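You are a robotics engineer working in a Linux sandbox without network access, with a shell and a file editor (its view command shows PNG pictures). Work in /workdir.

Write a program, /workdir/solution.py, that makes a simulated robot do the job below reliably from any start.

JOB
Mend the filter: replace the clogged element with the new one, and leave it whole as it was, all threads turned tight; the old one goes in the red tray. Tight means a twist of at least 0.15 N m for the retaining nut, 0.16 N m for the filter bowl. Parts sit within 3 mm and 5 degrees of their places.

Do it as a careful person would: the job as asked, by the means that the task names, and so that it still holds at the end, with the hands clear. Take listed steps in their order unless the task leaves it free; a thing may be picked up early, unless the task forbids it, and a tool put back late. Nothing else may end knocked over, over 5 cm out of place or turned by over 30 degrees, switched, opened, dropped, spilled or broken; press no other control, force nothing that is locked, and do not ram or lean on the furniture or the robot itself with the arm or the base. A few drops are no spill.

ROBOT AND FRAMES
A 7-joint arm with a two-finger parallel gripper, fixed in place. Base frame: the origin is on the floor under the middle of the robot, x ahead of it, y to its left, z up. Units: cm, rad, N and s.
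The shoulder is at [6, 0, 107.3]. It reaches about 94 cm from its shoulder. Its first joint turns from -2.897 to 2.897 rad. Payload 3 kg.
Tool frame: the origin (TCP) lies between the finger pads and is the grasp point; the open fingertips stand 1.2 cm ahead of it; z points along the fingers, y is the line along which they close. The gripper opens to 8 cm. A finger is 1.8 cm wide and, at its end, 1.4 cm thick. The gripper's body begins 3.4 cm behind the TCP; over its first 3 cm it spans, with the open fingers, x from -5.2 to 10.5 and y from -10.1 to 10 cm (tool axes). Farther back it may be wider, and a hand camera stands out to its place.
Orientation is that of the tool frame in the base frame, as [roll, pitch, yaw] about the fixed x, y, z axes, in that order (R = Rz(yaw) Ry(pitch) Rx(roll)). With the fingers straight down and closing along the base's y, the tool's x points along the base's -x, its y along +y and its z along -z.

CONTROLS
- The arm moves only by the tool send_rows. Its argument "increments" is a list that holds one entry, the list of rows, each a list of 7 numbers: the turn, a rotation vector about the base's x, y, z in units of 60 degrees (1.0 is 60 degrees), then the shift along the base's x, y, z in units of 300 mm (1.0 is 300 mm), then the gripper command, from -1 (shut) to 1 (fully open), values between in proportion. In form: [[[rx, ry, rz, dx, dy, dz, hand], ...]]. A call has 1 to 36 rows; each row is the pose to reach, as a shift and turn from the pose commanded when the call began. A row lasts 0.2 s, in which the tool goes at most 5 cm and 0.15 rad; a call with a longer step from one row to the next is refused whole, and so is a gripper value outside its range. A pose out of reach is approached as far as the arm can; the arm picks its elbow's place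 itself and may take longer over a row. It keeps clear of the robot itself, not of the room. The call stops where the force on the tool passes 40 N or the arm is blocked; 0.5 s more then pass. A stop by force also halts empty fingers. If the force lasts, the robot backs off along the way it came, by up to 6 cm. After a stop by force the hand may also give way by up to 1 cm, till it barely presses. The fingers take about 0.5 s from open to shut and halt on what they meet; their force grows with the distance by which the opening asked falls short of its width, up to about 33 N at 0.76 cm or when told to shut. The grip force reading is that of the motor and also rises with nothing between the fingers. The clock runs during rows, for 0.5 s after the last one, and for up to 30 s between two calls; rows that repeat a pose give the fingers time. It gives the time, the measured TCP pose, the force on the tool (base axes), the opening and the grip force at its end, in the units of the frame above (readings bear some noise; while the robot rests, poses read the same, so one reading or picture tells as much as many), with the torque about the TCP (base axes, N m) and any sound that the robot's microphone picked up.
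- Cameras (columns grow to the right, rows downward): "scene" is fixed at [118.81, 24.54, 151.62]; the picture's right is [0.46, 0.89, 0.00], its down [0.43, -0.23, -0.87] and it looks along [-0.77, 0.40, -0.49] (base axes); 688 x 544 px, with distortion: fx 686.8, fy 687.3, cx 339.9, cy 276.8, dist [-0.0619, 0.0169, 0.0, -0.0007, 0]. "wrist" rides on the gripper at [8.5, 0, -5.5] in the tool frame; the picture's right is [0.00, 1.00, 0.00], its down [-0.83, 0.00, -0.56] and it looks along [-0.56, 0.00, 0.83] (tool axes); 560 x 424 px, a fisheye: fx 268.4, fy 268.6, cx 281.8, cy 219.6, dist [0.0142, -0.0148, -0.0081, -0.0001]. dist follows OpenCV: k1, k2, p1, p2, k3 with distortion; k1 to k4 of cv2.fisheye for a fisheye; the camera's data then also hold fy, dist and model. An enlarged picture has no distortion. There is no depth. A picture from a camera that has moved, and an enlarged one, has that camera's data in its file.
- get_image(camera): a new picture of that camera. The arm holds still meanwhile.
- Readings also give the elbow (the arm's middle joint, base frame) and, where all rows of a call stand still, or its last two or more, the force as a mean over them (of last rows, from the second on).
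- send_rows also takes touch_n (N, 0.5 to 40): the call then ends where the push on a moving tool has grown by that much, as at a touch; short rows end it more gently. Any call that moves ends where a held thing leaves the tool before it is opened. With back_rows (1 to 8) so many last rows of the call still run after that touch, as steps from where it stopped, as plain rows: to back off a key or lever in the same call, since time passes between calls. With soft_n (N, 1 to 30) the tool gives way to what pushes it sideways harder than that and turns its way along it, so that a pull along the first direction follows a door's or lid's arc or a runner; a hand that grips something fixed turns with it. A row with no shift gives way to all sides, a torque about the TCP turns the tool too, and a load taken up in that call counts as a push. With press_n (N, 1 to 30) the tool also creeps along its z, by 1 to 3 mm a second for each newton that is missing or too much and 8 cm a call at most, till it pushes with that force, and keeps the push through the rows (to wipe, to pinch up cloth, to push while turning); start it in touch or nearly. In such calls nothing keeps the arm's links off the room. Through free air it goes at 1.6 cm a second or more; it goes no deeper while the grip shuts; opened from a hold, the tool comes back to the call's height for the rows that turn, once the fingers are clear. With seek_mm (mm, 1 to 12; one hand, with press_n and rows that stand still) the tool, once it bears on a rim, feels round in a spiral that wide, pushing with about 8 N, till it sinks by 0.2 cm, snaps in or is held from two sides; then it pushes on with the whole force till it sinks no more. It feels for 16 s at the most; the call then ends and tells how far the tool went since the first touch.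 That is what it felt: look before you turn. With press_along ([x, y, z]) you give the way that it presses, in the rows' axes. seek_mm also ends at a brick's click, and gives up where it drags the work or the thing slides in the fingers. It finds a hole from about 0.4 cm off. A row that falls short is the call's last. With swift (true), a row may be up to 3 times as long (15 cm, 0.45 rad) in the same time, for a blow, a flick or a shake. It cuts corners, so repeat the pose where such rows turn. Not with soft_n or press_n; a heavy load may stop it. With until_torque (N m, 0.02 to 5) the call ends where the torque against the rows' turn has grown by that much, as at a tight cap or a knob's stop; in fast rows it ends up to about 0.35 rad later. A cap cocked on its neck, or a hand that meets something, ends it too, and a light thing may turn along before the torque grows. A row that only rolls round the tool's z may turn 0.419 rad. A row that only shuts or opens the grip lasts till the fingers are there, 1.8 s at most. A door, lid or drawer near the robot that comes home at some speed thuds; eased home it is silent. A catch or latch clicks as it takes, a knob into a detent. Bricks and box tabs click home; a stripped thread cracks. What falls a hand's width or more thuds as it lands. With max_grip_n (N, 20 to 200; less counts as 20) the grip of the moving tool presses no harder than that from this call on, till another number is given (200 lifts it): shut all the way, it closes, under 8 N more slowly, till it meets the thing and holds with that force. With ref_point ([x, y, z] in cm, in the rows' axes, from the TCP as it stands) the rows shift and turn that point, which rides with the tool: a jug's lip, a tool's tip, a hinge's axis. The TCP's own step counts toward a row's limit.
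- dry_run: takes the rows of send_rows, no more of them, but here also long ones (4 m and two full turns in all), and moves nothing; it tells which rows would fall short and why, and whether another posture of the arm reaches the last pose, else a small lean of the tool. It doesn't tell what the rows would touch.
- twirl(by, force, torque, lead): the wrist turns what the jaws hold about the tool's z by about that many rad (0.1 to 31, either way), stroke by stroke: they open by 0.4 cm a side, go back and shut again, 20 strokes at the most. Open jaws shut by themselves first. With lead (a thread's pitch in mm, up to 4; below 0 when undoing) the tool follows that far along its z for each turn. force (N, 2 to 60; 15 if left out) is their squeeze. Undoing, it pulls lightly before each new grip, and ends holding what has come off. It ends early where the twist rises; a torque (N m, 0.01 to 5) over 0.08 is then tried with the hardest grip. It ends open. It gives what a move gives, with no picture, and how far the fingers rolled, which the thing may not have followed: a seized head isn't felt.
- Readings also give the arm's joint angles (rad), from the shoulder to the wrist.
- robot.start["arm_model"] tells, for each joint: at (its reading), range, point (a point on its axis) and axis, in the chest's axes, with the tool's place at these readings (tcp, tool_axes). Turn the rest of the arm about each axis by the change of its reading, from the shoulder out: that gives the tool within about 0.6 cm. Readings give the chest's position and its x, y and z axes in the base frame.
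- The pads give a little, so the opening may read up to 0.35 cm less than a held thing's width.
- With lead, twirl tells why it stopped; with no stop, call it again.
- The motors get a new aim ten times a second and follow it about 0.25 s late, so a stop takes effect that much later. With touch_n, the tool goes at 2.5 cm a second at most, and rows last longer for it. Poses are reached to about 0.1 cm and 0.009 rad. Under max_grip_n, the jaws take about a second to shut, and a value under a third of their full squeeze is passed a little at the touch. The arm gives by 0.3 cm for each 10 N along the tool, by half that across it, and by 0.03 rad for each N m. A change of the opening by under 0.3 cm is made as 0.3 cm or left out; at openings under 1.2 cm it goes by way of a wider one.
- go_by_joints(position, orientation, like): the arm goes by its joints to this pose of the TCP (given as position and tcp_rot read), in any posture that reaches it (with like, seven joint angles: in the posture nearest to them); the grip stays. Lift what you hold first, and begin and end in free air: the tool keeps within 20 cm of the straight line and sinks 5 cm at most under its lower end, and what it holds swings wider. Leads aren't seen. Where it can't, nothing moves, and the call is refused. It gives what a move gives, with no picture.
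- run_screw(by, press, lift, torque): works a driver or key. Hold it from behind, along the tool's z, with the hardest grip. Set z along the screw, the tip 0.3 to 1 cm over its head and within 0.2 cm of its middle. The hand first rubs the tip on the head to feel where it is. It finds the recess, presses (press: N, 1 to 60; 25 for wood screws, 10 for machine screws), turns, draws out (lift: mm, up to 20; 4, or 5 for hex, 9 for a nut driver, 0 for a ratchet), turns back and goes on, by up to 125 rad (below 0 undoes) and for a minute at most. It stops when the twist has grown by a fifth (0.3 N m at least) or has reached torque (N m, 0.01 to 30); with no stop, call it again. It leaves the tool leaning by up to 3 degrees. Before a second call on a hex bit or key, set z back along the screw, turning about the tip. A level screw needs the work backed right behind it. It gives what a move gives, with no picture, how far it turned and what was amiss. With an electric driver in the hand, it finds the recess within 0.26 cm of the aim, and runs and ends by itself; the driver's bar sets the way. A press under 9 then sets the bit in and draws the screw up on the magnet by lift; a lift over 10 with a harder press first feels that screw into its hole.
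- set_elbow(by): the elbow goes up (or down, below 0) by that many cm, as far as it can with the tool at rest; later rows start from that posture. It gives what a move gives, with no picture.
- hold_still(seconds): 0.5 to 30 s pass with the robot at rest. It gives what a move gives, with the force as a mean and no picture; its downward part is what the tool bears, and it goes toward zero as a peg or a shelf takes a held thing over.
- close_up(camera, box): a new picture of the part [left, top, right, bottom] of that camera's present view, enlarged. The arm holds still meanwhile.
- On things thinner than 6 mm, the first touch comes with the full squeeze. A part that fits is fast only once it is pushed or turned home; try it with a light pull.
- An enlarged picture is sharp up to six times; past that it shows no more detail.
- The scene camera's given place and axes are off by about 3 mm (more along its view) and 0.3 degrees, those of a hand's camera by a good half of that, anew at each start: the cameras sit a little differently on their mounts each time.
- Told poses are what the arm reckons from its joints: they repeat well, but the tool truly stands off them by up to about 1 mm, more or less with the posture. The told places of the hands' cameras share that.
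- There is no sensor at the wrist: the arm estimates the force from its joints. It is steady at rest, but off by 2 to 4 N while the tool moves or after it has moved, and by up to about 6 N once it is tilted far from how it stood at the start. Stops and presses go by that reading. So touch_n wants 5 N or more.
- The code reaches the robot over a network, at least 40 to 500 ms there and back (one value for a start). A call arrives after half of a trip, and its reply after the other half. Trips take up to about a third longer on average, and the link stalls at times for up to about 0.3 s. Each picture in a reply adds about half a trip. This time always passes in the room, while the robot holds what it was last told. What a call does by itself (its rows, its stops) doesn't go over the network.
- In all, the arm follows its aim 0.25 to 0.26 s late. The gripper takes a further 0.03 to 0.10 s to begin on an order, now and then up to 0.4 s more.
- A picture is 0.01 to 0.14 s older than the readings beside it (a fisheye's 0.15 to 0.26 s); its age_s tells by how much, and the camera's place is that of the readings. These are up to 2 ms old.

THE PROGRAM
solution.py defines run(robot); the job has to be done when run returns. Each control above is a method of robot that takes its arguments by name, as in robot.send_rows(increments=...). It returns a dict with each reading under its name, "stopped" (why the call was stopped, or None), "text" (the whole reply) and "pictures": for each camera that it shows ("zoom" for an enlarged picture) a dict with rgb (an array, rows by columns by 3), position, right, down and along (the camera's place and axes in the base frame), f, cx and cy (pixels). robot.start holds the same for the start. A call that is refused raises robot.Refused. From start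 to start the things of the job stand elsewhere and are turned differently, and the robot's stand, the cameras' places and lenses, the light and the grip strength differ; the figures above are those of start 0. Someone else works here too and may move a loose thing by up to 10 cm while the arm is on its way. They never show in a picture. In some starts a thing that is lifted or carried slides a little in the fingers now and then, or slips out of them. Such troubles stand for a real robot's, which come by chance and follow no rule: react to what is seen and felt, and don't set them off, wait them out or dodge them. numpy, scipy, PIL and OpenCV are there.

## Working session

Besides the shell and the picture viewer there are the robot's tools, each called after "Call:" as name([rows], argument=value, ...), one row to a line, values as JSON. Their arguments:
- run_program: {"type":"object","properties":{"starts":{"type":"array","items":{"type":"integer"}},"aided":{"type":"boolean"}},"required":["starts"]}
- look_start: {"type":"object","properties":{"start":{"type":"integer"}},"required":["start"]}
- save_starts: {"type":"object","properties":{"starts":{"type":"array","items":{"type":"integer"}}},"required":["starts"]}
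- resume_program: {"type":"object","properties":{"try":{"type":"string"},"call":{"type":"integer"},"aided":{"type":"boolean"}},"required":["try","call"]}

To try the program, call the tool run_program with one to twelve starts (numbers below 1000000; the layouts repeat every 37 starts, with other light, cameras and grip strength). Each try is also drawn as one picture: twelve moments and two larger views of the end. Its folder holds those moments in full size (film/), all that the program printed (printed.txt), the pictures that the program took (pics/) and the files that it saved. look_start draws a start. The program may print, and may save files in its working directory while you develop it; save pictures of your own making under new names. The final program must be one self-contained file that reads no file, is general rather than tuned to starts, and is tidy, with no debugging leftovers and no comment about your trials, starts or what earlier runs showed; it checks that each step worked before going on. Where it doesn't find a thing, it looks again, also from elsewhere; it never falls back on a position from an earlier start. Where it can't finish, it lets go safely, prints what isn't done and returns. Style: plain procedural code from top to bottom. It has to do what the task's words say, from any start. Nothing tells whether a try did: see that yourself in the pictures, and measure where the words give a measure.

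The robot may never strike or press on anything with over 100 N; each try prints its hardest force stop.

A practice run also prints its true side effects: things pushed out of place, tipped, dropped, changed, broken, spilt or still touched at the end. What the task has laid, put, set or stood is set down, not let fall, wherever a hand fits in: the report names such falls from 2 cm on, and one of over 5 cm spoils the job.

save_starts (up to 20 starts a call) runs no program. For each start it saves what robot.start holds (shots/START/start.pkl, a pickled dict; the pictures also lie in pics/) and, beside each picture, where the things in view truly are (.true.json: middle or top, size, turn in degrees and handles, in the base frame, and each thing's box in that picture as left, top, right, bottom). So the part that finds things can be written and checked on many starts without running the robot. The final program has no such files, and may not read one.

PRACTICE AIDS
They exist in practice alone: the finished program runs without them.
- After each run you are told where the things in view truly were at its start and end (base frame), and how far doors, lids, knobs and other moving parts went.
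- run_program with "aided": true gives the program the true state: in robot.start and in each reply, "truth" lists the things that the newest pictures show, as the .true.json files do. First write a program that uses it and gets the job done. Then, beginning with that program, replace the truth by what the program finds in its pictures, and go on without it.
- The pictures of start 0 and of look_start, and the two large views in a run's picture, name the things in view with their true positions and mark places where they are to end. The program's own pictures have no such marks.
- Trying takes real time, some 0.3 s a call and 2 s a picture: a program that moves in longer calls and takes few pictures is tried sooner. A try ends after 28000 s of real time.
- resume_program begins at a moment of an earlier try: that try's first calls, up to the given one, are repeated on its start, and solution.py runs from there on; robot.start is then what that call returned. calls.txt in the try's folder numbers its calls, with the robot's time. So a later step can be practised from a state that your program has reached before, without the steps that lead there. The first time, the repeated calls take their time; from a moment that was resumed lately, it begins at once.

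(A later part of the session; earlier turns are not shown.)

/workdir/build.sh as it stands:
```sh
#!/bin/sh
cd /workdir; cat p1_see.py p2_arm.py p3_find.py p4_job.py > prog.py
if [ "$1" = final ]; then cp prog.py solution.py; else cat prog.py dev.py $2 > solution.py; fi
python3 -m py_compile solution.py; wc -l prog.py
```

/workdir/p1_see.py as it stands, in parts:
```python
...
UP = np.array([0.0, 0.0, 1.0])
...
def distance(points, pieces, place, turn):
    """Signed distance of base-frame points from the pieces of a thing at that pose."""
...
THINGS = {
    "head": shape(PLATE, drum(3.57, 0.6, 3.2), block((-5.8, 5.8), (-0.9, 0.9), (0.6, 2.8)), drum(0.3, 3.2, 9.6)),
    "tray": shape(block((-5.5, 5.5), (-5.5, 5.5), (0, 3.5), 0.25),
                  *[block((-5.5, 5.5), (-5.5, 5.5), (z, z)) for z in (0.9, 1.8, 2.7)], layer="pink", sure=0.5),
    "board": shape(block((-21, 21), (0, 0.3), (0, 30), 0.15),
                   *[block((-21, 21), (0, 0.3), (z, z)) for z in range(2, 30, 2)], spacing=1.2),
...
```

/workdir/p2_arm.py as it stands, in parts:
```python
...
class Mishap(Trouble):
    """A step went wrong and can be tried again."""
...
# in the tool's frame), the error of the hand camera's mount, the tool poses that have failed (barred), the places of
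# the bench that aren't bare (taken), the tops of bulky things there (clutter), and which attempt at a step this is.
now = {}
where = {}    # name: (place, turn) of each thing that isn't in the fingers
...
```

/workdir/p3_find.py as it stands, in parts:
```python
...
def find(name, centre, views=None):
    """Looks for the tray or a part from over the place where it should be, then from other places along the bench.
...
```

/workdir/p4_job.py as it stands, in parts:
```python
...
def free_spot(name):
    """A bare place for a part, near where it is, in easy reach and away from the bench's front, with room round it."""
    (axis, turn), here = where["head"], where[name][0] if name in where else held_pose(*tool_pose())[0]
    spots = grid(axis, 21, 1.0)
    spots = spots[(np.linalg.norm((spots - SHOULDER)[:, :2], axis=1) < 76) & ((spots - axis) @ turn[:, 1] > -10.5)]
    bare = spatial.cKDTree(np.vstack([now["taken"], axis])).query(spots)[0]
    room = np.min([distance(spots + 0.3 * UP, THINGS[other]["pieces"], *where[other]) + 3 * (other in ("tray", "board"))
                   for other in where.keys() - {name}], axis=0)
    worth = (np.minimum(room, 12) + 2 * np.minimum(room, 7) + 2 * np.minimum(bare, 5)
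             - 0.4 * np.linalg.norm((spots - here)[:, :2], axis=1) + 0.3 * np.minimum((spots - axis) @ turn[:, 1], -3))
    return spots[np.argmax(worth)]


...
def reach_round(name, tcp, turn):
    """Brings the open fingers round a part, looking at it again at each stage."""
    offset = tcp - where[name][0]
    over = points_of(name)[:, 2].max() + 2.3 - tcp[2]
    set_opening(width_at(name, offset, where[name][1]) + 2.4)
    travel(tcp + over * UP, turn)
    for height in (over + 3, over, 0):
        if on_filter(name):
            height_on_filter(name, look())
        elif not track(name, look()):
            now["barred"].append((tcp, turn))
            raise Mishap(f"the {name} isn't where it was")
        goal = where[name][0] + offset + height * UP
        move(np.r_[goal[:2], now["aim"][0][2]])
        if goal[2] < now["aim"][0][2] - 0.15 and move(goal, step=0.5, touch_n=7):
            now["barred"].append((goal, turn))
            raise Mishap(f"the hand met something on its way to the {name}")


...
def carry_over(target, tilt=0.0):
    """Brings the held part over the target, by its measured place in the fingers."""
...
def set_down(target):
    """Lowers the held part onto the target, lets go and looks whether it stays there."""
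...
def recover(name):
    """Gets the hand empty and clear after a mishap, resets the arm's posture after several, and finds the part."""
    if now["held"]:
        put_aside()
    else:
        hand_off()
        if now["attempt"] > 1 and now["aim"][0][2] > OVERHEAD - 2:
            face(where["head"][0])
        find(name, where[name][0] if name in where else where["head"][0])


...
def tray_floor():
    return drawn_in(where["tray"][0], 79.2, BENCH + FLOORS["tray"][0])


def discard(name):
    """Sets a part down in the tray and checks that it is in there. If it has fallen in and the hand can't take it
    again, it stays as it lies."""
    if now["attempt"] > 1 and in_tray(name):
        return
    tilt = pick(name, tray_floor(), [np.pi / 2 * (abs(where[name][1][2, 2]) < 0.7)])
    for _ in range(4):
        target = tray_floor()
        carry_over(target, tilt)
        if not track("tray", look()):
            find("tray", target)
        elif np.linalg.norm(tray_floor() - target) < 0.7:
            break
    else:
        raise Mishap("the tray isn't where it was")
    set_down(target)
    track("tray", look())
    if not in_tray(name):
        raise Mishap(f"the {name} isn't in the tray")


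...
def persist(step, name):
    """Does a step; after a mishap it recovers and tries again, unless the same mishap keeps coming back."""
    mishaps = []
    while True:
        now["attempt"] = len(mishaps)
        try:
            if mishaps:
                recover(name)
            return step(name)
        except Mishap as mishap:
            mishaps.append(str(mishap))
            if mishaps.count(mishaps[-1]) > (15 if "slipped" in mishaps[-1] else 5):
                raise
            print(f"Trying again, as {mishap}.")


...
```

```bash
cd /workdir && cp bak/prog_033_final.py solution.py && mkdir -p bak/pre039 && cp p1_see.py p2_arm.py p3_find.py p4_job.py bak/pre039/ && python3 - <<'E'
import re
s=open('p4_job.py').read()
def rep(s,a,b):
    assert s.count(a)==1,(a,s.count(a))
    return s.replace(a,b)
s=rep(s,'''            find("tray", target)
        elif np.linalg.norm(tray_floor() - target) < 0.7:
            break
    else:
        raise Mishap("the tray isn't where it was")
    set_down(target)
''','''            find("tray", target)
            carry_over(tray_floor(), tilt)
        if np.linalg.norm(tray_floor() - target) < 0.7:
            break
    else:
        raise Mishap("the tray isn't where it was")
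    set_down(tray_floor())
''')
s=rep(s,'''    offset = tcp - where[name][0]
    over =''','''    now["part"], offset = name, tcp - where[name][0]
    over =''')
s=rep(s,'''        find(name, where[name][0] if name in where else where["head"][0])
''','''        for part in dict.fromkeys([now["part"], name]):
            find(part, where.get(part, where["head"])[0])
''')
s=rep(s,'''resets the arm's posture after several, and finds the part."""''','''resets the arm's posture after several, and finds the part
    of this step and the one that was last reached for."""''')
s=rep(s,'''    mishaps = []
    while True:''','''    now["part"], mishaps = name, []
    while True:''')
s=rep(s,'''    room = np.min([distance(spots + 0.3 * UP, THINGS[other]["pieces"], *where[other]) + 3 * (other in ("tray", "board"))
                   for other in where.keys() - {name}], axis=0)
    worth = (np.minimum(room, 12) + 2 * np.minimum(room, 7) + 2 * np.minimum(bare, 5)
''','''    others = list(where.keys() - {name})
    gaps = np.array([distance(spots + 0.3 * UP, THINGS[other]["pieces"], *where[other]) for other in others])
    room = np.min(gaps + 3 * np.isin(others, ["tray", "board"])[:, None], axis=0)
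    worth = (np.minimum(room, 12) + 2 * np.minimum(room, 7) + 2 * np.minimum(bare, 5) - 100 * (gaps.min(axis=0) < 3.5)
''')
open('p4_job.py','w').write(s)
s=open('p2_arm.py').read()
s=rep(s,'''# the bench that aren't bare (taken), the tops of bulky things there (clutter), and which attempt at a step this is.
''','''# the bench that aren't bare (taken), the tops of bulky things there (clutter), the part that was last reached for, and
# which attempt at a step this is.
''')
open('p2_arm.py','w').write(s)
E
cat dev.py; cat drop.py; cat p1_see.py
```

```text
# ======== development hooks
import time as _time, pickle as _pickle
_LOG = open('log.txt', 'w')
def _f(x):
    if isinstance(x, np.ndarray):
        if x.shape == (3, 3): return 'ax' + str(x[:, 2].round(2).tolist())
        return str(x.round(2).tolist()) if x.size < 8 else 'arr'
    if isinstance(x, (float, np.floating)): return '%.2f' % x
    if isinstance(x, (tuple, list)): return '(' + ' '.join(_f(v) for v in x[:6]) + ')'
    if isinstance(x, dict): return '.'
    return getattr(x, '__name__', None) or str(x)
_depth = [0]; _truth = {}; _n = [0]
def _log(*a):
    _LOG.write('%6.1f %s%s\n' % (now['reply']['time_s'] if 'reply' in now else 0, ' ' * _depth[0], ' '.join(_f(v) for v in a))); _LOG.flush()
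_NAMES = {'bowl': 'filter bowl', 'nut': 'retaining nut', 'old element': 'clogged element', 'new element': 'new element', 'tray': 'red tray'}
def _t(name):
    t = _truth.get(_NAMES.get(name))
    return 'true %s tilt %s yaw %s' % (t.get('centre') or t.get('top'), t.get('tilt'), t.get('yaw')) if t else ''
def _wrap(name, enter=False, after=None):
    g = globals()[name]
    def w(*a, **k):
        if enter: _log('>', name, *a); _depth[0] += 1
        try: r = g(*a, **k)
        except BaseException as e:
            if enter: _depth[0] -= 1
            _log('!', name, repr(e)); raise
        if enter: _depth[0] -= 1
        if after: after(r, *a, **k)
        return r
    globals()[name] = w
def _call(r, control, **k):
    p = now['reply']
    extra = [l for l in p['text'].split('\n') if any(s in l for s in ('out of reach', 'sound', 'heard', 'rolled', 'strokes', 'crack', 'thud', 'click'))]
    if 'seek_mm' in k: extra.append(p['text'][:300].replace('\n', ' | '))
    if control != 'send_rows' or r or extra or _VERBOSE:
        _log('  *', control, p['position'], 'op', p['opening'], 'F', p['force'], 'T', p['ft_torque'][2], 'q3 %.1f q7 %.1f el %.0f' % (p['joint angles'][2], p['joint angles'][6], p['elbow'][2]), r[:60], *extra)
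_VERBOSE = False
_last = [0]
_wrap('call', after=_call)
_wrap('best_of', after=lambda r, *a, **k: _last.__setitem__(0, r[0]))
_wrap('track', after=lambda r, name, *a: _log('track', name, r, _last[0], where[name], _t(name)))
_wrap('height_on_filter', after=lambda r, name, *a: _log('height', name, r, _last[0], _t(name)))
_wrap('spot_part', after=lambda r, name, *a: _log('spot', name, r, _t(name)))
_wrap('spot_tray', after=lambda r, *a: _log('spot tray', r, _t('tray')))
def _mh(r, view):
    name = now['held'][0]; hp = held_pose(*tool_pose())
    _log('held', name, now['held'][1:], 'score', fine_match(seeing(name, [view]), THINGS[name], *hp), hp, _t(name))
_wrap('measure_held', after=_mh)
_wrap('lower', after=lambda r, t, **k: _log('lower gap', r))
_wrap('best_grip', after=lambda r, *a: r and _log('grip', r[0], r[1], 'roll', wrist_roll(r[0], r[1]), 'tilt', r[3]))
_wrap('free_spot', after=lambda r, name: _log('free spot', name, r))
_wrap('reach_round', after=lambda r, *a: _log('reached', a[0], tool_pose()[0]))
_wrap('take_hold', after=lambda r, *a: _log('hold', r, now['reply']['opening'], now['reply']['finger_force']))
_wrap('find_filter', after=lambda r: _log('filter', where['head'][0], 'mount', now['mount'] * [1, 1, 1, 1e3, 1e3, 1e3], _t('bowl')))
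_wrap('find_board', after=lambda r, v: _log('board', where.get('board')))
for _k in ('take_off', 'discard', 'put_on', 'screw_on', 'put_aside', 'recover', 'find', 'stand_up', 'withdraw', 'face', 'make_room', 'check_tray'):
    _wrap(_k, True)
class _Spy:
    def __init__(s, robot): s._r = robot
    def __getattr__(s, k):
        v = getattr(s._r, k)
        if not callable(v) or k == 'Refused': return v
        def f(**kw):
            _n[0] += 1
            r = v(**kw)
            if k == 'get_image':
                _truth.clear(); _truth.update({t['name']: t for t in r.get('truth', [])})
                _SHOTS.append(dict(n=_n[0], reply={q: w for q, w in now['reply'].items() if q not in ('pictures', 'text', 'truth', 'arm_model')}, where=dict(where), held=now['held'], mount=now['mount'].copy(), truth=dict(_truth), camera=kw['camera']))
            return r
        return f
_SHOTS = []
_run = run
def run(robot):
    try: _run(_Spy(robot))
    finally:
        _log('cpu', _time.process_time())
        _pickle.dump(dict(shots=_SHOTS, taken=now['taken'], clutter=now['clutter']), open('shots.pkl', 'wb'))

_rng = [None]; _dropped = set(); _DROP = {"nut", "old element", "new element", "bowl"}
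_line_up = line_up
def line_up(target):
    name = now['held'][0]
    if _rng[0] is None: _rng[0] = np.random.default_rng(int(abs(where['head'][0]).sum() * 1e4))
    if name in _DROP and name not in _dropped:
        _dropped.add(name); r = _rng[0]
        axis = where['head'][0]; p, R = now['aim']
        spot = target if np.linalg.norm((target - axis)[:2]) > 1 else axis + 8 * unit(free_spot(name) - axis)
        share = r.uniform(0.6, 1); spot = axis + share * (spot - axis)
        lean = turned(np.cross(UP, unit((p - SHOULDER) * [1, 1, 0])) * -r.uniform(0.1, 0.6))
        move(np.r_[spot[:2], p[2] + 1], lean @ R)
        _log('DROP', name, held_pose(*tool_pose()))
        call('send_rows', increments=[[[0] * 6 + [1]] * 4 + [[0] * 6 + [-1]] * 4])
        move()
    return _line_up(target)
"""Replaces the element of a bench filter: bowl off, nut off, old element out, new one in, nut and bowl on, tight."""
import itertools

import cv2
import numpy as np
from scipy import ndimage, spatial
from scipy.spatial.transform import Rotation

BENCH = 74.0
OVERHEAD = 97.0     # the hand is over everything on the bench from this height on
SHOULDER = np.array([6.0, 0.0, 107.3])
UP = np.array([0.0, 0.0, 1.0])
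LEVEL = np.eye(3)


# ---------------------------------------------------------------- shapes

def unit(v):
    return v / np.maximum(np.linalg.norm(v, axis=-1, keepdims=True), 1e-9)


def turned(vector):
    return Rotation.from_rotvec(vector).as_matrix()


def drum(radius, low, high, tone=0.0):
    """A cylinder about z. Its tone is its contrast with what lies round it: below 0 dark, above 0 pale."""
    return dict(middle=np.array([0, 0, (low + high) / 2]), half=np.array([0, 0, (high - low) / 2]),
                radius=radius, tone=tone)


def block(xs, ys, zs, tone=0.0):
    spans = np.array([xs, ys, zs], float)
    return dict(middle=spans.mean(axis=1), half=np.ptp(spans, axis=1) / 2, radius=0.0, tone=tone)


def edge_samples(piece, spacing):
    """Samples along a piece's edges: point, direction, the normals of the two faces that meet there, tone, and the
    least steepness of view that shows them, which matters for a hole drawn as a piece with no height."""
    if piece["radius"]:
        angles = np.linspace(0, 2 * np.pi, int(8 / spacing) * 2 + 1, endpoint=False)
        corners = piece["radius"] / np.cos(angles[1] / 2) * np.c_[np.cos(angles), np.sin(angles), 0 * angles]
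    else:
        corners = np.array([[-1, -1, 0], [1, -1, 0], [1, 1, 0], [-1, 1, 0]]) * piece["half"]
    sides = np.roll(corners, -1, axis=0) - corners
    normals = unit(np.cross(sides, UP))
    rise = piece["half"][2] * UP
    rows = []
    for i, (corner, side) in enumerate(zip(corners + piece["middle"], sides)):
        count = max(1, round(np.linalg.norm(side) / spacing))
        for share in (np.arange(count) + 0.5) / count:
            rows += [[*(corner + share * side + end * rise), *unit(side), *normals[i], *(end * UP)] for end in (-1, 1)]
        count = round(2 * rise[2] / spacing)
        for share in (np.arange(count) + 0.5) / max(count, 1):
            rows.append([*(corner + (2 * share - 1) * rise), *UP, *normals[i], *normals[i - 1]])
    return np.c_[rows, np.tile([piece["tone"], -1.0 if rise[2] else 0.35], (len(rows), 1))]


def shape(*pieces, origin=0.0, spacing=0.6, layer="tone", **facts):
    """A rigid thing, its origin so high over its foot, with fine edge samples to fit and rough ones to search."""
    pieces = [dict(piece, middle=piece["middle"] - origin * UP) for piece in pieces]
    fine, rough = (np.vstack([edge_samples(piece, step) for piece in pieces]) for step in (spacing, 2.2 * spacing))
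    return dict(facts, pieces=pieces, origin=origin, layer=layer, points=fine[:, :3],
                fine=fine[fine[:, 12] != 0], rough=rough[rough[:, 12] != 0])


def distance(points, pieces, place, turn):
    """Signed distance of base-frame points from the pieces of a thing at that pose."""
    local = (points - place) @ turn
    nearest = np.full(local.shape[:-1], np.inf)
    for piece in pieces:
        x, y, z = np.moveaxis(abs(local - piece["middle"]) - piece["half"], -1, 0)
        flat = np.hypot(np.maximum(x, 0), np.maximum(y, 0)) + np.minimum(np.maximum(x, y), 0) - piece["radius"]
        solid = np.hypot(np.maximum(flat, 0), np.maximum(z, 0)) + np.minimum(np.maximum(flat, z), 0)
        nearest = np.minimum(nearest, solid)
    return nearest


def fingers(opening):
    half = opening / 2
    return [block((-0.9, 0.9), sorted((side * half, side * (half + thick))), zs)
            for side in (-1, 1) for thick, zs in ((1.5, (-1.2, 1.2)), (2.8, (-3.4, -1.2)))]


PALM = shape(block((-5.2, 3.5), (-10.1, 10.1), (-11, -3.4)), block((3.5, 10.5), (-3.5, 3.5), (-9, -3.4)),
             drum(6.5, -30, -11), spacing=2)
PLATE = block((-6, 6), (-5, 5), (0, 0.6), -0.25)
FILTER = shape(dict(PLATE, tone=-0.15), drum(2.89, 3.2, 12.05, -0.15), drum(1.65, 12.05, 14.2, -0.15))
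BOARD_LEAN = turned([-0.49, 0, 0])
FLOORS = {"head": (0.6, 3.2), "tray": (0.4,)}     # how high a part rests on the first pieces of these things
PARTS = {"bowl", "nut", "old element", "new element"}

# Of a part: grip is how far over its middle the fingers take it standing; widths gives the places along its axis
# where they can take it lying, the best first, and how wide it is there; rests are the (tilt, height of its middle)
# in which it can lie on the bench; seat is the height of its middle over the bench when fitted; thread is how much
# higher it sits before it is screwed down; sure is how much of its outline must show before it counts as found.
THINGS = {
    "head": shape(PLATE, drum(3.57, 0.6, 3.2), block((-5.8, 5.8), (-0.9, 0.9), (0.6, 2.8)), drum(0.3, 3.2, 9.6)),
    "tray": shape(block((-5.5, 5.5), (-5.5, 5.5), (0, 3.5), 0.25),
                  *[block((-5.5, 5.5), (-5.5, 5.5), (z, z)) for z in (0.9, 1.8, 2.7)], layer="pink", sure=0.5),
    "board": shape(block((-21, 21), (0, 0.3), (0, 30), 0.15),
                   *[block((-21, 21), (0, 0.3), (z, z)) for z in range(2, 30, 2)], spacing=1.2),
    "bowl": shape(drum(2.87, 0, 1.3, -0.2), drum(2.8, 0, 8.85, -0.04), drum(2.89, 8.4, 8.85, -0.3),
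                  drum(1.58, 8.85, 11, -0.2), origin=5.5, grip=5.0, widths={5.0: 3.3, 2.0: 5.7, -1.0: 5.7, -4.0: 5.7},
                  rests=[(0, 5.5), (np.pi / 2, 2.88)], seat=8.7, thread=0.55, pitch=2, sure=0.55),
    "nut": shape(drum(1.58, 0, 0.35, 0.15), drum(1.25, 0.35, 1.8, 0.1), drum(0.33, 1.8, 1.8, -0.2), origin=0.9,
                 grip=1.05, widths={0.75: 2.5, -0.4: 3.1}, rests=[(0, 0.9), (np.pi, 0.9), (1.73, 1.42)],
                 seat=9.3, thread=0.7, pitch=1, sure=0.82),
    "old element": shape(drum(1.98, 0, 5.2, -0.4), origin=2.6, grip=1.7, widths={0.0: 3.95, 1.4: 3.95},
                         rests=[(0, 2.6), (np.pi / 2, 1.98)], seat=5.8, thread=0.0, sure=0.6),
    "new element": shape(drum(1.98, 0, 0.4, -0.25), drum(1.85, 0.4, 4.8, -0.08), drum(1.98, 4.8, 5.2, -0.45),
                         origin=2.6, grip=1.7, widths={1.4: 3.95, 0.0: 3.95}, rests=[(0, 2.6), (np.pi / 2, 1.98)],
                         seat=5.8, thread=0.0, sure=0.6),
}


# ---------------------------------------------------------------- pictures

def as_view(picture):
    view = dict(picture, position=np.array(picture["position"], float), hiders=[],
                axes=np.array([picture["right"], picture["down"], picture["along"]], float).T)
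    red, green, blue = cv2.split(cv2.GaussianBlur(picture["rgb"].astype(np.float32), (0, 0), 0.6))
    view["tone"] = 0.3 * red + green + blue + 5
    view["pink"] = np.maximum(red - 2 * green + blue, 40) + 40
    return view


def remounted(view, error):
    """The view with its camera shifted and turned by an error given in the camera's own axes."""
    return dict(view, position=view["position"] + view["axes"] @ error[:3], axes=view["axes"] @ turned(error[3:]))


def project(view, points):
    """Pixels of base-frame points, and whether the picture holds them."""
    x, y, z = ((points - view["position"]) @ view["axes"]).T
    if view.get("model") == "fisheye":
        off = np.maximum(np.hypot(x, y), 1e-9)
        angle = np.arctan2(off, z)
        scale = angle * np.polyval([*view["dist"][::-1], 1], angle ** 2) / off
        a, b, seen = x * scale, y * scale, (angle < 1.05) & (y < 0.76 * z)
    else:
        k1, k2, p1, p2, k3 = view.get("dist", [0] * 5)
        a, b = x / np.maximum(z, 1), y / np.maximum(z, 1)
        r2 = a * a + b * b
        scale, seen = np.polyval([k3, k2, k1, 1], r2), (z > 1) & (r2 < 1)
        a, b = a * scale + 2 * p1 * a * b + p2 * (r2 + 2 * a * a), b * scale + p1 * (r2 + 2 * b * b) + 2 * p2 * a * b
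    u, v = view["f"] * a + view["cx"] - 0.5, view.get("fy", view["f"]) * b + view["cy"] - 0.5
    rows, columns = view["tone"].shape
    return u, v, seen & (u > 1) & (v > 1) & (u < columns - 2) & (v < rows - 2)


def sample(view, points, layer="tone"):
    """A layer of the picture at base-frame points; NaN where the picture doesn't hold them."""
    u, v, seen = project(view, points.reshape(-1, 3))
    values = np.full(len(u), np.nan)
    values[seen] = ndimage.map_coordinates(view[layer], [v[seen], u[seen]], order=1)
    return values.reshape(points.shape[:-1])


def hidden(view, points, hiders, margin=0.0):
    """Whether any of the (pieces, place, turn) stands between these points and the camera."""
    rays = view["position"] - points
    steps = points[:, None] + np.linspace(0, 0.9, 60)[:, None] ** 1.5 * rays[:, None]
    blocked = np.zeros(len(points), bool)
    for hider in hiders:
        blocked |= distance(steps, *hider).min(axis=1) < margin
    return blocked


def outline(view, edges, places, turn):
    """The edge samples on a thing's outline at each place: which place, point, outward direction and tone."""
    points, along, first, second = (edges[:, k:k + 3] @ turn.T for k in (0, 3, 6, 9))
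    to_camera = view["position"] - places
    facing = [to_camera @ normal.T - np.sum(points * normal, axis=1) for normal in (first, second)]
    owner, index = np.nonzero((facing[0] * facing[1] < 0) & (unit(to_camera) @ turn[:, 2:] > edges[:, 13]))
    across = unit(np.cross(along[index], to_camera[owner] - points[index]))
    across *= np.sign(np.sum(across * (first + second)[index], axis=1))[:, None]
    return owner, places[owner] + points[index], across, edges[index, 12]


def open_outline(view, thing, place, turn):
    """The outline samples of a thing at one pose that nothing hides, with no piece of like tone behind them."""
    _, points, across, tone = outline(view, thing["fine"], place[None], turn)
    itself, nearer = [(thing["pieces"], place, turn)], unit(view["position"] - points)
    keep = ~hidden(view, points + 0.05 * across + 0.1 * nearer, itself) & ~hidden(view, points, view["hiders"], 0.15)
    for sign in np.unique(np.sign(tone)):
        alike = [piece for piece in thing["pieces"] if sign * piece["tone"] >= 0.1]
        keep &= (sign * tone < 0) | ~hidden(view, points + 0.1 * across - 3 * nearer, [(alike, place, turn)])
    return points[keep], across[keep], tone[keep]


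def agreement(view, points, across, tone, probe, layer):
    """How much of its expected contrast each outline sample shows; NaN outside the picture."""
    inside, outside = sample(view, points - probe * across, layer), sample(view, points + probe * across, layer)
    return np.clip(np.sign(tone) * (inside - outside) / (inside + outside), -abs(tone), abs(tone))


def rough_match(views, thing, places, turn, probe):
    """How well the pictures show the thing's outline at each of many places, up to 1."""
    shown, expected, whole = np.zeros((3, len(places)))
    for view in views:
        owner, points, across, tone = outline(view, thing["rough"], places, turn)
        contrast = agreement(view, points, across, tone, probe, thing["layer"])
        shown += np.bincount(owner, np.nan_to_num(contrast), len(places))
        expected += np.bincount(owner, np.isfinite(contrast) * abs(tone), len(places))
        whole += np.bincount(owner, abs(tone), len(places))
    return shown / np.maximum(expected, 0.4 * whole + 1e-9)


def fine_match(views, thing, place, turn):
    """How well the pictures show the thing's unhidden outline at exactly this pose, up to 1."""
    shown, expected, count = 0.0, 1e-9, 0
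    for view in views:
        points, across, tone = open_outline(view, thing, place, turn)
        probe = np.clip(1.6 * np.linalg.norm(place - view["position"]) / view["f"], 0.13, 0.4)
        contrast = agreement(view, points, across, tone, probe, thing["layer"])
        seen = np.isfinite(contrast)
        shown, expected, count = shown + contrast[seen].sum(), expected + abs(tone[seen]).sum(), count + seen.sum()
    return shown / expected * min(1.0, count / 20)


def edge_offsets(view, thing, place, turn, reach):
    """Outline samples, their outward directions, how far out the picture has each edge, and how clearly."""
    points, across, tone = open_outline(view, thing, place, turn)
    stride = np.maximum(reach / 8, 0.3 * np.linalg.norm(points - view["position"], axis=1) / view["f"])
    lines = points[:, None] + (stride[:, None] * np.arange(-11, 12))[..., None] * across[:, None]
    profile = np.nan_to_num(sample(view, lines, thing["layer"]))
    drop = (profile[:, :-6] - profile[:, 6:]) / (profile.mean(axis=1) * tone + 1e-9)[:, None]
    drop *= profile.all(axis=1)[:, None]
    spots = np.arange(-8, 9)
    best = np.argmax(drop * (1 - 0.4 * (spots / 8) ** 2), axis=1)
    peak = drop[np.arange(len(best)), best]
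    crest = np.maximum(drop - 0.6 * peak[:, None], 0) * (abs(spots - spots[best][:, None]) <= 4)
    offset = stride * (crest @ spots) / np.maximum(crest.sum(axis=1), 1e-9)
    return points, across, offset, np.clip(peak - 0.2, 0, 1) * np.minimum(abs(tone) / 0.2, 1)


def refine(views, thing, place, turn, give, reach, axes=LEVEL, mount=None):
    """Fits a thing's pose to the pictures' edges. The six numbers of give say how freely it shifts along and turns
    about each of the axes. With mount, the error of the camera's mount is fitted too and added to it."""
    give = np.r_[give, [0.12] * 3, [0.002] * 3] if mount is not None else np.r_[give, [0] * 6]
    moved = np.zeros(12)
    for width in np.maximum(reach * np.array([1, 1, 0.6, 0.4, 0.25, 0.2]), 0.14):
        rows, offsets, weights = [], [], []
        for view in views:
            view = remounted(view, give[6:] * moved[6:])
            points, across, offset, clarity = edge_offsets(view, thing, place, turn, width)
            rows.append(np.c_[across @ axes, np.cross(points - place, across) @ axes, -across @ view["axes"],
                              -np.cross(points - view["position"], across) @ view["axes"]])
            offsets.append(offset)
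            weights.append(clarity)
        rows, offsets, weights = np.vstack(rows) * give, np.concatenate(offsets), np.concatenate(weights)
        step = np.zeros(12)
        for tolerance in np.array([2, 1, 0.5, 0.3, 0.3, 0.3]) * width:
            pull = rows.T * weights / (1 + ((offsets - rows @ step) / tolerance) ** 2) ** 2 / 0.08 ** 2
            step = np.linalg.solve(pull @ rows + np.eye(12), pull @ offsets - moved)
        moved += step
        place, turn = place + axes @ (give * step)[:3], turned(axes @ (give * step)[3:6]) @ turn
    if mount is not None:
        mount += give[6:] * moved[6:]
    return place, turn


def grid(centre, radius, step, z=BENCH):
    steps = np.arange(-round(radius / step), round(radius / step) + 1) * step
    offsets = np.stack(np.meshgrid(steps, steps), axis=-1).reshape(-1, 2)
    offsets = offsets[np.linalg.norm(offsets, axis=1) <= radius]
    return np.c_[centre[:2] + offsets, np.full(len(offsets), z)]


def yaws(count, span=2 * np.pi):
    return [turned(UP * span * k / count) for k in range(count)]


def search(views, thing, places, turns, probe, count=4):
    """The best few (score, place, turn) of a thing among the given places and turns, set apart from each other."""
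    scores = np.array([rough_match(views, thing, places, turn, probe) for turn in turns])
    best, scores, found = scores.argmax(axis=0), scores.max(axis=0), []
    while len(found) < count and np.any(scores > 0):
        k = np.argmax(scores)
        found.append((scores[k], places[k], turns[best[k]]))
        scores[np.linalg.norm(places - places[k], axis=1) < 4 * probe] = 0
    return found


def best_of(fits):
    return max([(0.0, None, None), *fits], key=lambda fit: fit[0])


def fits_among(views, thing, places, turns, probe, give, count=1, axes=LEVEL):
    """Searches, fits the best few, and gives the (score, place, turn) of each."""
    poses = [refine(views, thing, place, turn, give, 1.5 * probe, axes)
             for _, place, turn in search(views, thing, places, turns, probe, count)]
    return [(fine_match(views, thing, *pose), *pose) for pose in poses]
```

```bash
cd /workdir && ./build.sh x drop.py && awk 'length>120' prog.py | head
```

```text
1176 prog.py
```

Call:
run_program(starts=[88,97,54,65], aided=true)

```text
start 88: the program ran to its end; ended at 2059 s after 667 calls; force stops 0; side effects: element old was dropped, not set down; picture: runs/039_start88/film.png
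truly, at the start (base frame, cm): new element middle [36.5, 57.9, 76.6], turned -138.0 degrees; retaining nut middle [29.7, 68.0, 83.3], turned 0.0 degrees; filter bowl middle [29.7, 68.0, 82.7], turned 0.0 degrees; clogged element middle [29.7, 68.0, 79.8], turned 0.0 degrees; red tray top [14.7, 70.0, 74.4], turned 180.0 degrees; lens clip middle [-0.5, 57.0, 74.9], turned 0.0 degrees; long scan lens middle [-1.5, 64.5, 75.3], turned 0.0 degrees; waste tray middle [14.7, 70.0, 75.7], turned 0.0 degrees; lens clip middle [-6.5, 57.0, 74.9], turned 0.0 degrees; clamp ring middle [4.0, 72.0, 74.4], turned 180.0 degrees; polygon mirror middle [-4.5, 72.0, 74.6], turned 0.0 degrees; rotor nut middle [4.0, 80.0, 74.8], turned 0.0 degrees
truly, at the end (base frame, cm): new element middle [29.7, 68.0, 79.8], turned -101.0 degrees; retaining nut middle [29.7, 68.0, 83.3], turned 176.0 degrees; filter bowl middle [29.7, 68.0, 82.7], turned -106.0 degrees; clogged element middle [14.9, 70.0, 77.0], turned -44.0 degrees; waste tray middle [14.7, 70.0, 75.7], turned 0.0 degrees; lens clip middle [-0.5, 57.0, 74.9], turned 0.0 degrees; long scan lens middle [-1.5, 64.5, 75.3], turned 0.0 degrees; clamp ring middle [4.0, 72.0, 74.4], turned 180.0 degrees; lens clip middle [-6.5, 57.0, 74.9], turned 0.0 degrees; rotor nut middle [4.0, 80.0, 74.8], turned 0.0 degrees; polygon mirror middle [-4.5, 72.0, 74.6], turned 0.0 degrees; beam sensor middle [-4.5, 80.0, 75.5], turned 0.0 degrees; leaflet middle [20.2, 96.6, 87.3], turned 4.0 degrees
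truly, parts that move: air supply lever turns from 0 (shut) to 90 (open) degrees: 0 at the start, 0 to 0 on the way, 0 at the end
Trying again, as the bowl slipped out of the fingers.
Trying again, as the nut slipped out of the fingers.
Trying again, as the old element slipped out of the fingers.
Trying again, as the new element isn't where it was.
Trying again, as the new element slipped out of the fingers.
Trying again, as the bowl isn't where it was.
Trying again, as the bowl doesn't go onto the filter.
The filter is mended: new element in, nut and bowl tight, old element in the tray.

start 97: the program ran to its end; ended at 1923 s after 677 calls; force stops 0; side effects: none; picture: runs/039_start97/film.png
truly, at the start (base frame, cm): new element middle [56.0, 63.2, 76.6], turned 109.0 degrees; retaining nut middle [29.7, 73.0, 83.3], turned 0.0 degrees; filter bowl middle [29.7, 73.0, 82.7], turned 0.0 degrees; clogged element middle [29.7, 73.0, 79.8], turned 0.0 degrees; red tray top [14.7, 75.0, 74.4], turned 180.0 degrees
truly, at the end (base frame, cm): new element middle [29.7, 73.0, 79.8], turned 99.0 degrees; retaining nut middle [29.7, 73.0, 83.3], turned -174.0 degrees; filter bowl middle [29.7, 73.0, 82.7], turned 81.0 degrees; clogged element middle [14.8, 75.2, 77.0], turned 93.0 degrees; red tray top [14.7, 75.0, 74.4], turned -180.0 degrees; lens clip middle [-0.5, 62.0, 74.9], turned 0.0 degrees; waste tray middle [14.7, 75.0, 75.7], turned 0.0 degrees; long scan lens middle [-1.5, 69.5, 75.3], turned 0.0 degrees; clamp ring middle [4.0, 77.0, 74.4], turned 180.0 degrees; lens clip middle [-6.5, 62.0, 74.9], turned 0.0 degrees; polygon mirror middle [-4.5, 77.0, 74.6], turned 0.0 degrees; rotor nut middle [4.0, 85.0, 74.8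], turned 0.0 degrees; beam sensor middle [-4.5, 85.0, 75.5], turned 0.0 degrees
truly, parts that move: air supply lever turns from 0 (shut) to 90 (open) degrees: 0 at the start, 0 to 0 on the way, 0 at the end
Trying again, as the bowl slipped out of the fingers.
Trying again, as the nut slipped out of the fingers.
Trying again, as the old element slipped out of the fingers.
Trying again, as the new element slipped out of the fingers.
Trying again, as the nut doesn't stand up.
Trying again, as the bowl slipped out of the fingers.
Trying again, as the bowl slipped out of the fingers.
Trying again, as the bowl isn't to be seen on the filter.
The filter is mended: new element in, nut and bowl tight, old element in the tray.

start 54: the program ran to its end; ended at 667 s after 226 calls; force stops 0; side effects: used tray was pushed out of place; picture: runs/039_start54/film.png
truly, at the start (base frame, cm): new element middle [42.2, 63.6, 76.6], turned -104.0 degrees; retaining nut middle [29.7, 68.0, 83.3], turned 0.0 degrees; filter bowl middle [29.7, 68.0, 82.7], turned 0.0 degrees; clogged element middle [29.7, 68.0, 79.8], turned 0.0 degrees; red tray top [14.7, 70.0, 74.4], turned 180.0 degrees; waste tray middle [14.7, 70.0, 75.7], turned 0.0 degrees
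truly, at the end (base frame, cm): new element middle [42.2, 63.6, 76.6], turned -104.0 degrees; retaining nut middle [20.4, 61.2, 74.9], turned 127.0 degrees; filter bowl middle [40.1, 51.1, 76.8], turned 158.0 degrees; clogged element middle [12.9, 70.2, 76.8], turned 87.0 degrees; red tray top [15.7, 68.3, 75.4], turned -93.0 degrees; waste tray middle [15.5, 68.3, 76.7], turned 87.0 degrees; lens clip middle [-0.5, 57.0, 74.9], turned 0.0 degrees; long scan lens middle [-1.5, 64.5, 75.3], turned 0.0 degrees; clamp ring middle [4.0, 72.0, 74.4], turned 180.0 degrees; lens clip middle [-6.5, 57.0, 74.9], turned 0.0 degrees; polygon mirror middle [-4.5, 72.0, 74.6], turned 0.0 degrees; rotor nut middle [4.0, 80.0, 74.8], turned 0.0 degrees; beam sensor middle [-4.5, 80.0, 75.5], turned 0.0 degrees; leaflet middle [31.7, 91.9, 87.3], turned -3.0 degrees
truly, parts that move: air supply lever turns from 0 (shut) to 90 (open) degrees: 0 at the start, 0 to 0 on the way, 0 at the end
Trying again, as the bowl slipped out of the fingers.
Trying again, as the nut slipped out of the fingers.
Trying again, as the old element slipped out of the fingers.
Trying again, as the hand has no room to put the old element down.
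Trying again, as something is in the way of the old element.
Trying again, as something is in the way of the old element.
Trying again, as something is in the way of the old element.
Trying again, as something is in the way of the old element.
Trying again, as something is in the way of the old element.
Stopped, as something is in the way of the old element. Not done: put the old element in the tray; put the new element on; screw the nut tight; screw the bowl tight; check that the old element is still in the tray.

start 65: the program ran to its end; ended at 948 s after 315 calls; force stops 0; side effects: none; picture: runs/039_start65/film.png
truly, at the start (base frame, cm): new element middle [17.3, 80.5, 76.6], turned 83.0 degrees; retaining nut middle [19.7, 68.0, 83.3], turned 0.0 degrees; filter bowl middle [19.7, 68.0, 82.7], turned 0.0 degrees; clogged element middle [19.7, 68.0, 79.8], turned 0.0 degrees; red tray top [36.1, 70.0, 74.4], turned -120.0 degrees; lens clip middle [-10.5, 57.0, 74.9], turned 0.0 degrees; lens clip middle [-16.5, 57.0, 74.9], turned 0.0 degrees; long scan lens middle [-11.5, 64.5, 75.3], turned 0.0 degrees; clamp ring middle [-6.0, 72.0, 74.4], turned 180.0 degrees
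truly, at the end (base frame, cm): new element middle [29.2, 65.4, 76.0], turned -120.0 degrees; retaining nut middle [28.1, 62.3, 74.9], turned 75.0 degrees; filter bowl middle [7.2, 65.1, 76.9], turned -179.0 degrees; clogged element middle [36.2, 70.0, 77.0], turned 16.0 degrees; red tray top [36.2, 70.1, 74.4], turned -120.0 degrees; lens clip middle [-16.5, 57.0, 74.9], turned 0.0 degrees; lens clip middle [-10.5, 57.0, 74.9], turned 0.0 degrees; long scan lens middle [-11.5, 64.5, 75.3], turned 0.0 degrees; scan head plate middle [-38.0, 70.0, 77.0], turned 0.0 degrees; polygon mirror middle [-14.5, 72.0, 74.6], turned 0.0 degrees; clamp ring middle [-6.0, 72.0, 74.4], turned 180.0 degrees; beam sensor middle [-14.5, 80.0, 75.5], turned 0.0 degrees; rotor nut middle [-6.0, 80.0, 74.8], turned 0.0 degrees
truly, parts that move: air supply lever turns from 0 (shut) to 90 (open) degrees: 0 at the start, 0 to 0 on the way, 0 at the end
Trying again, as the bowl slipped out of the fingers.
Trying again, as the nut slipped out of the fingers.
Trying again, as the old element slipped out of the fingers.
Trying again, as the new element slipped out of the fingers.
Stopped, as the new element isn't to be found. Not done: put the new element on; screw the nut tight; screw the bowl tight; check that the old element is still in the tray.
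```

```bash
cd /workdir && cat lg.sh && grep -n "DROP" runs/039_start54/log.txt runs/039_start65/log.txt; ./lg.sh runs/039_start54 470 667 210 | head -120
```

```text
#!/bin/sh
# lg.sh run from to
grep -v "track head True\|track tray\|spot tray" runs/$1/log.txt | awk -v a=$2 -v b=$3 '$1>=a && $1<=b' | sed 's/ax\[0.0, 0.0, 1.0\]//; s/stopped in row [0-9]*: the force on the tool changed by as much.*/TOUCH/; s/  */ /g; s/, /,/g' | cut -c1-${4:-190}
runs/039_start54/log.txt:31: 187.0   DROP bowl ([17.13, 59.77, 91.76] ax[-0.03, -0.19, 0.98])
runs/039_start54/log.txt:67: 455.5   DROP nut ([20.03, 61.26, 86.28] ax[-0.04, -0.2, 0.98])
runs/039_start54/log.txt:84: 507.2  DROP old element ([18.06, 70.53, 88.18] ax[-0.06, -0.53, 0.84])
runs/039_start65/log.txt:38: 223.4   DROP bowl ([7.01, 70.23, 92.1] ax[0.01, -0.42, 0.91])
runs/039_start65/log.txt:74: 492.5   DROP nut ([27.93, 63.11, 86.21] ax[-0.05, -0.12, 0.99])
runs/039_start65/log.txt:92: 543.0  DROP old element ([33.6, 70.26, 88.06] ax[-0.16, -0.34, 0.93])
runs/039_start65/log.txt:125: 655.0  DROP new element ([24.36, 65.88, 88.09] ax[-0.07, -0.33, 0.94])grep: runs/runs/039_start54/log.txt: No such file or directory
```

```bash
cd /workdir && ./lg.sh runs/039_start65 690 948 210 | grep -v "send_rows" | head -80; ls runs/039_start65/pics | tail -40
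```

```text
303_wrist.json
303_wrist.png
305_wrist.json
305_wrist.png
307_wrist.json
307_wrist.png
309_wrist.json
309_wrist.png
312_wrist.json
312_wrist.png
314_wrist.json
314_wrist.png
316_wrist.json
316_wrist.png
318_wrist.json
318_wrist.png
320_wrist.json
320_wrist.png
322_wrist.json
322_wrist.png
324_wrist.json
324_wrist.png
326_wrist.json
326_wrist.png
329_wrist.json
329_wrist.png
331_wrist.json
331_wrist.png
333_wrist.json
333_wrist.png
335_wrist.json
335_wrist.png
337_wrist.json
337_wrist.png
339_wrist.json
339_wrist.png
341_wrist.json
341_wrist.png
343_wrist.json
343_wrist.pnggrep: runs/runs/039_start65/log.txt: No such file or directory
```

```bash
cd /workdir && ./lg.sh 039_start54 490 600 210 | head -70; echo ------; ./lg.sh 039_start65 640 948 210 | head -60
```

```text
 493.0 height old element -0.07 0.98 true [29.7,68.0,79.8] tilt 0 yaw 0.0
 496.8 reached old element [29.78,68.05,81.44]
 500.1 hold None 3.95 40.10
 507.2 DROP old element ([18.06,70.53,88.18] ax[-0.06,-0.53,0.84])
 511.1 ! discard Mishap('the old element slipped out of the fingers')
 511.1 > recover old element
 513.5 > find old element [18.1,70.49,88.18]
 530.5 spot old element (0.59 [11.67,69.28,76.41] ax[-0.03,1.0,0.01]) true [11.7,69.3,76.3] tilt 90 yaw -179.0
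 550.3 spot old element (0.70 [11.66,69.28,76.45] ax[0.03,-1.0,-0.02]) true [11.7,69.3,76.3] tilt 90 yaw -179.0
 550.3 > discard old element
 550.3 grip [11.66,69.28,76.45] ax[0.0,0.0,-1.0] roll -0.11 tilt 1.57
 561.1 track old element True 0.72 ([11.68,69.27,76.45] ax[0.03,-1.0,-0.02]) true [11.7,69.3,76.3] tilt 90 yaw -179.0
 565.1 track old element True 0.58 ([11.64,69.23,76.45] ax[0.02,-1.0,-0.02]) true [11.7,69.3,76.3] tilt 90 yaw -179.0
 568.8 track old element True 0.60 ([11.51,69.0,76.45] ax[-0.06,-1.0,-0.02]) true [11.7,69.3,76.3] tilt 90 yaw -179.0
 572.9 reached old element [11.47,69.04,76.41]
 585.6 hold None 4.16 40.70
 589.5 held old element ([0.05,0.0,-0.59] ax[1.0,0.0,0.02]) score 0.42 ([14.75,69.95,80.89] ax[-0.71,-0.71,-0.0]) true [15.1,70.0,80.4] tilt 89 yaw 134.0
 590.8 ! discard Mishap('the hand has no room to put the old element down')
 590.8 > recover old element
 590.8 > put_aside
 590.8 free spot old element [11.75,72.01,74.0]
------
 643.4 reached new element [17.26,80.59,78.49]
 647.3 hold None 3.95 26.70
 653.5 free spot new element [35.79,58.06,74.0]
 655.0 DROP new element ([24.36,65.88,88.09] ax[-0.07,-0.33,0.94])
 659.0 ! put_on Mishap('the new element slipped out of the fingers')
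 659.0 > recover new element
 661.8 > find new element [24.43,65.83,88.1]
 676.2 spot new element (0.39 [41.02,63.81,76.77] ax[0.86,-0.51,0.06]) true [29.2,65.4,76.0] tilt 90 yaw -120.0
 705.0 spot new element (0.47 [33.19,63.09,75.89] ax[-0.84,0.53,0.13]) true [29.2,65.4,76.0] tilt 90 yaw -120.0
 736.3 spot new element (0.50 [33.48,63.01,76.66] ax[-0.85,0.51,-0.13]) true [29.2,65.4,76.0] tilt 90 yaw -120.0
 755.4 spot new element (0.28 [3.3,47.6,75.99] ax[-0.05,-1.0,0.0]) true [29.2,65.4,76.0] tilt 90 yaw -120.0
 784.2 spot new element (0.19 [32.22,62.92,76.59] ax[-0.01,0.0,1.0]) true [29.2,65.4,76.0] tilt 90 yaw -120.0
 810.6 spot new element (0.40 [27.55,93.45,76.5] ax[0.27,-0.14,0.95]) true [29.2,65.4,76.0] tilt 90 yaw -120.0
 838.5 spot new element (0.52 [32.25,92.16,76.17] ax[0.99,-0.13,0.0]) true [29.2,65.4,76.0] tilt 90 yaw -120.0
 857.2 spot new element (0.43 [33.57,63.7,76.07] ax[-1.0,0.09,0.0]) true [29.2,65.4,76.0] tilt 90 yaw -120.0
 888.6 spot new element (0.48 [33.5,63.0,76.64] ax[-0.85,0.5,-0.14]) true [29.2,65.4,76.0] tilt 90 yaw -120.0
 908.1 spot new element (0.50 [-34.4,68.86,76.06] ax[0.9,-0.44,0.01]) true [29.2,65.4,76.0] tilt 90 yaw -120.0
 937.1 spot new element (0.41 [-35.24,68.18,75.92] ax[1.0,0.07,-0.01]) true [29.2,65.4,76.0] tilt 90 yaw -120.0
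 937.1 ! find Trouble("the new element isn't to be found")
 937.1 ! recover Trouble("the new element isn't to be found")
 937.1 > withdraw
 947.9 cpu 201.57
```

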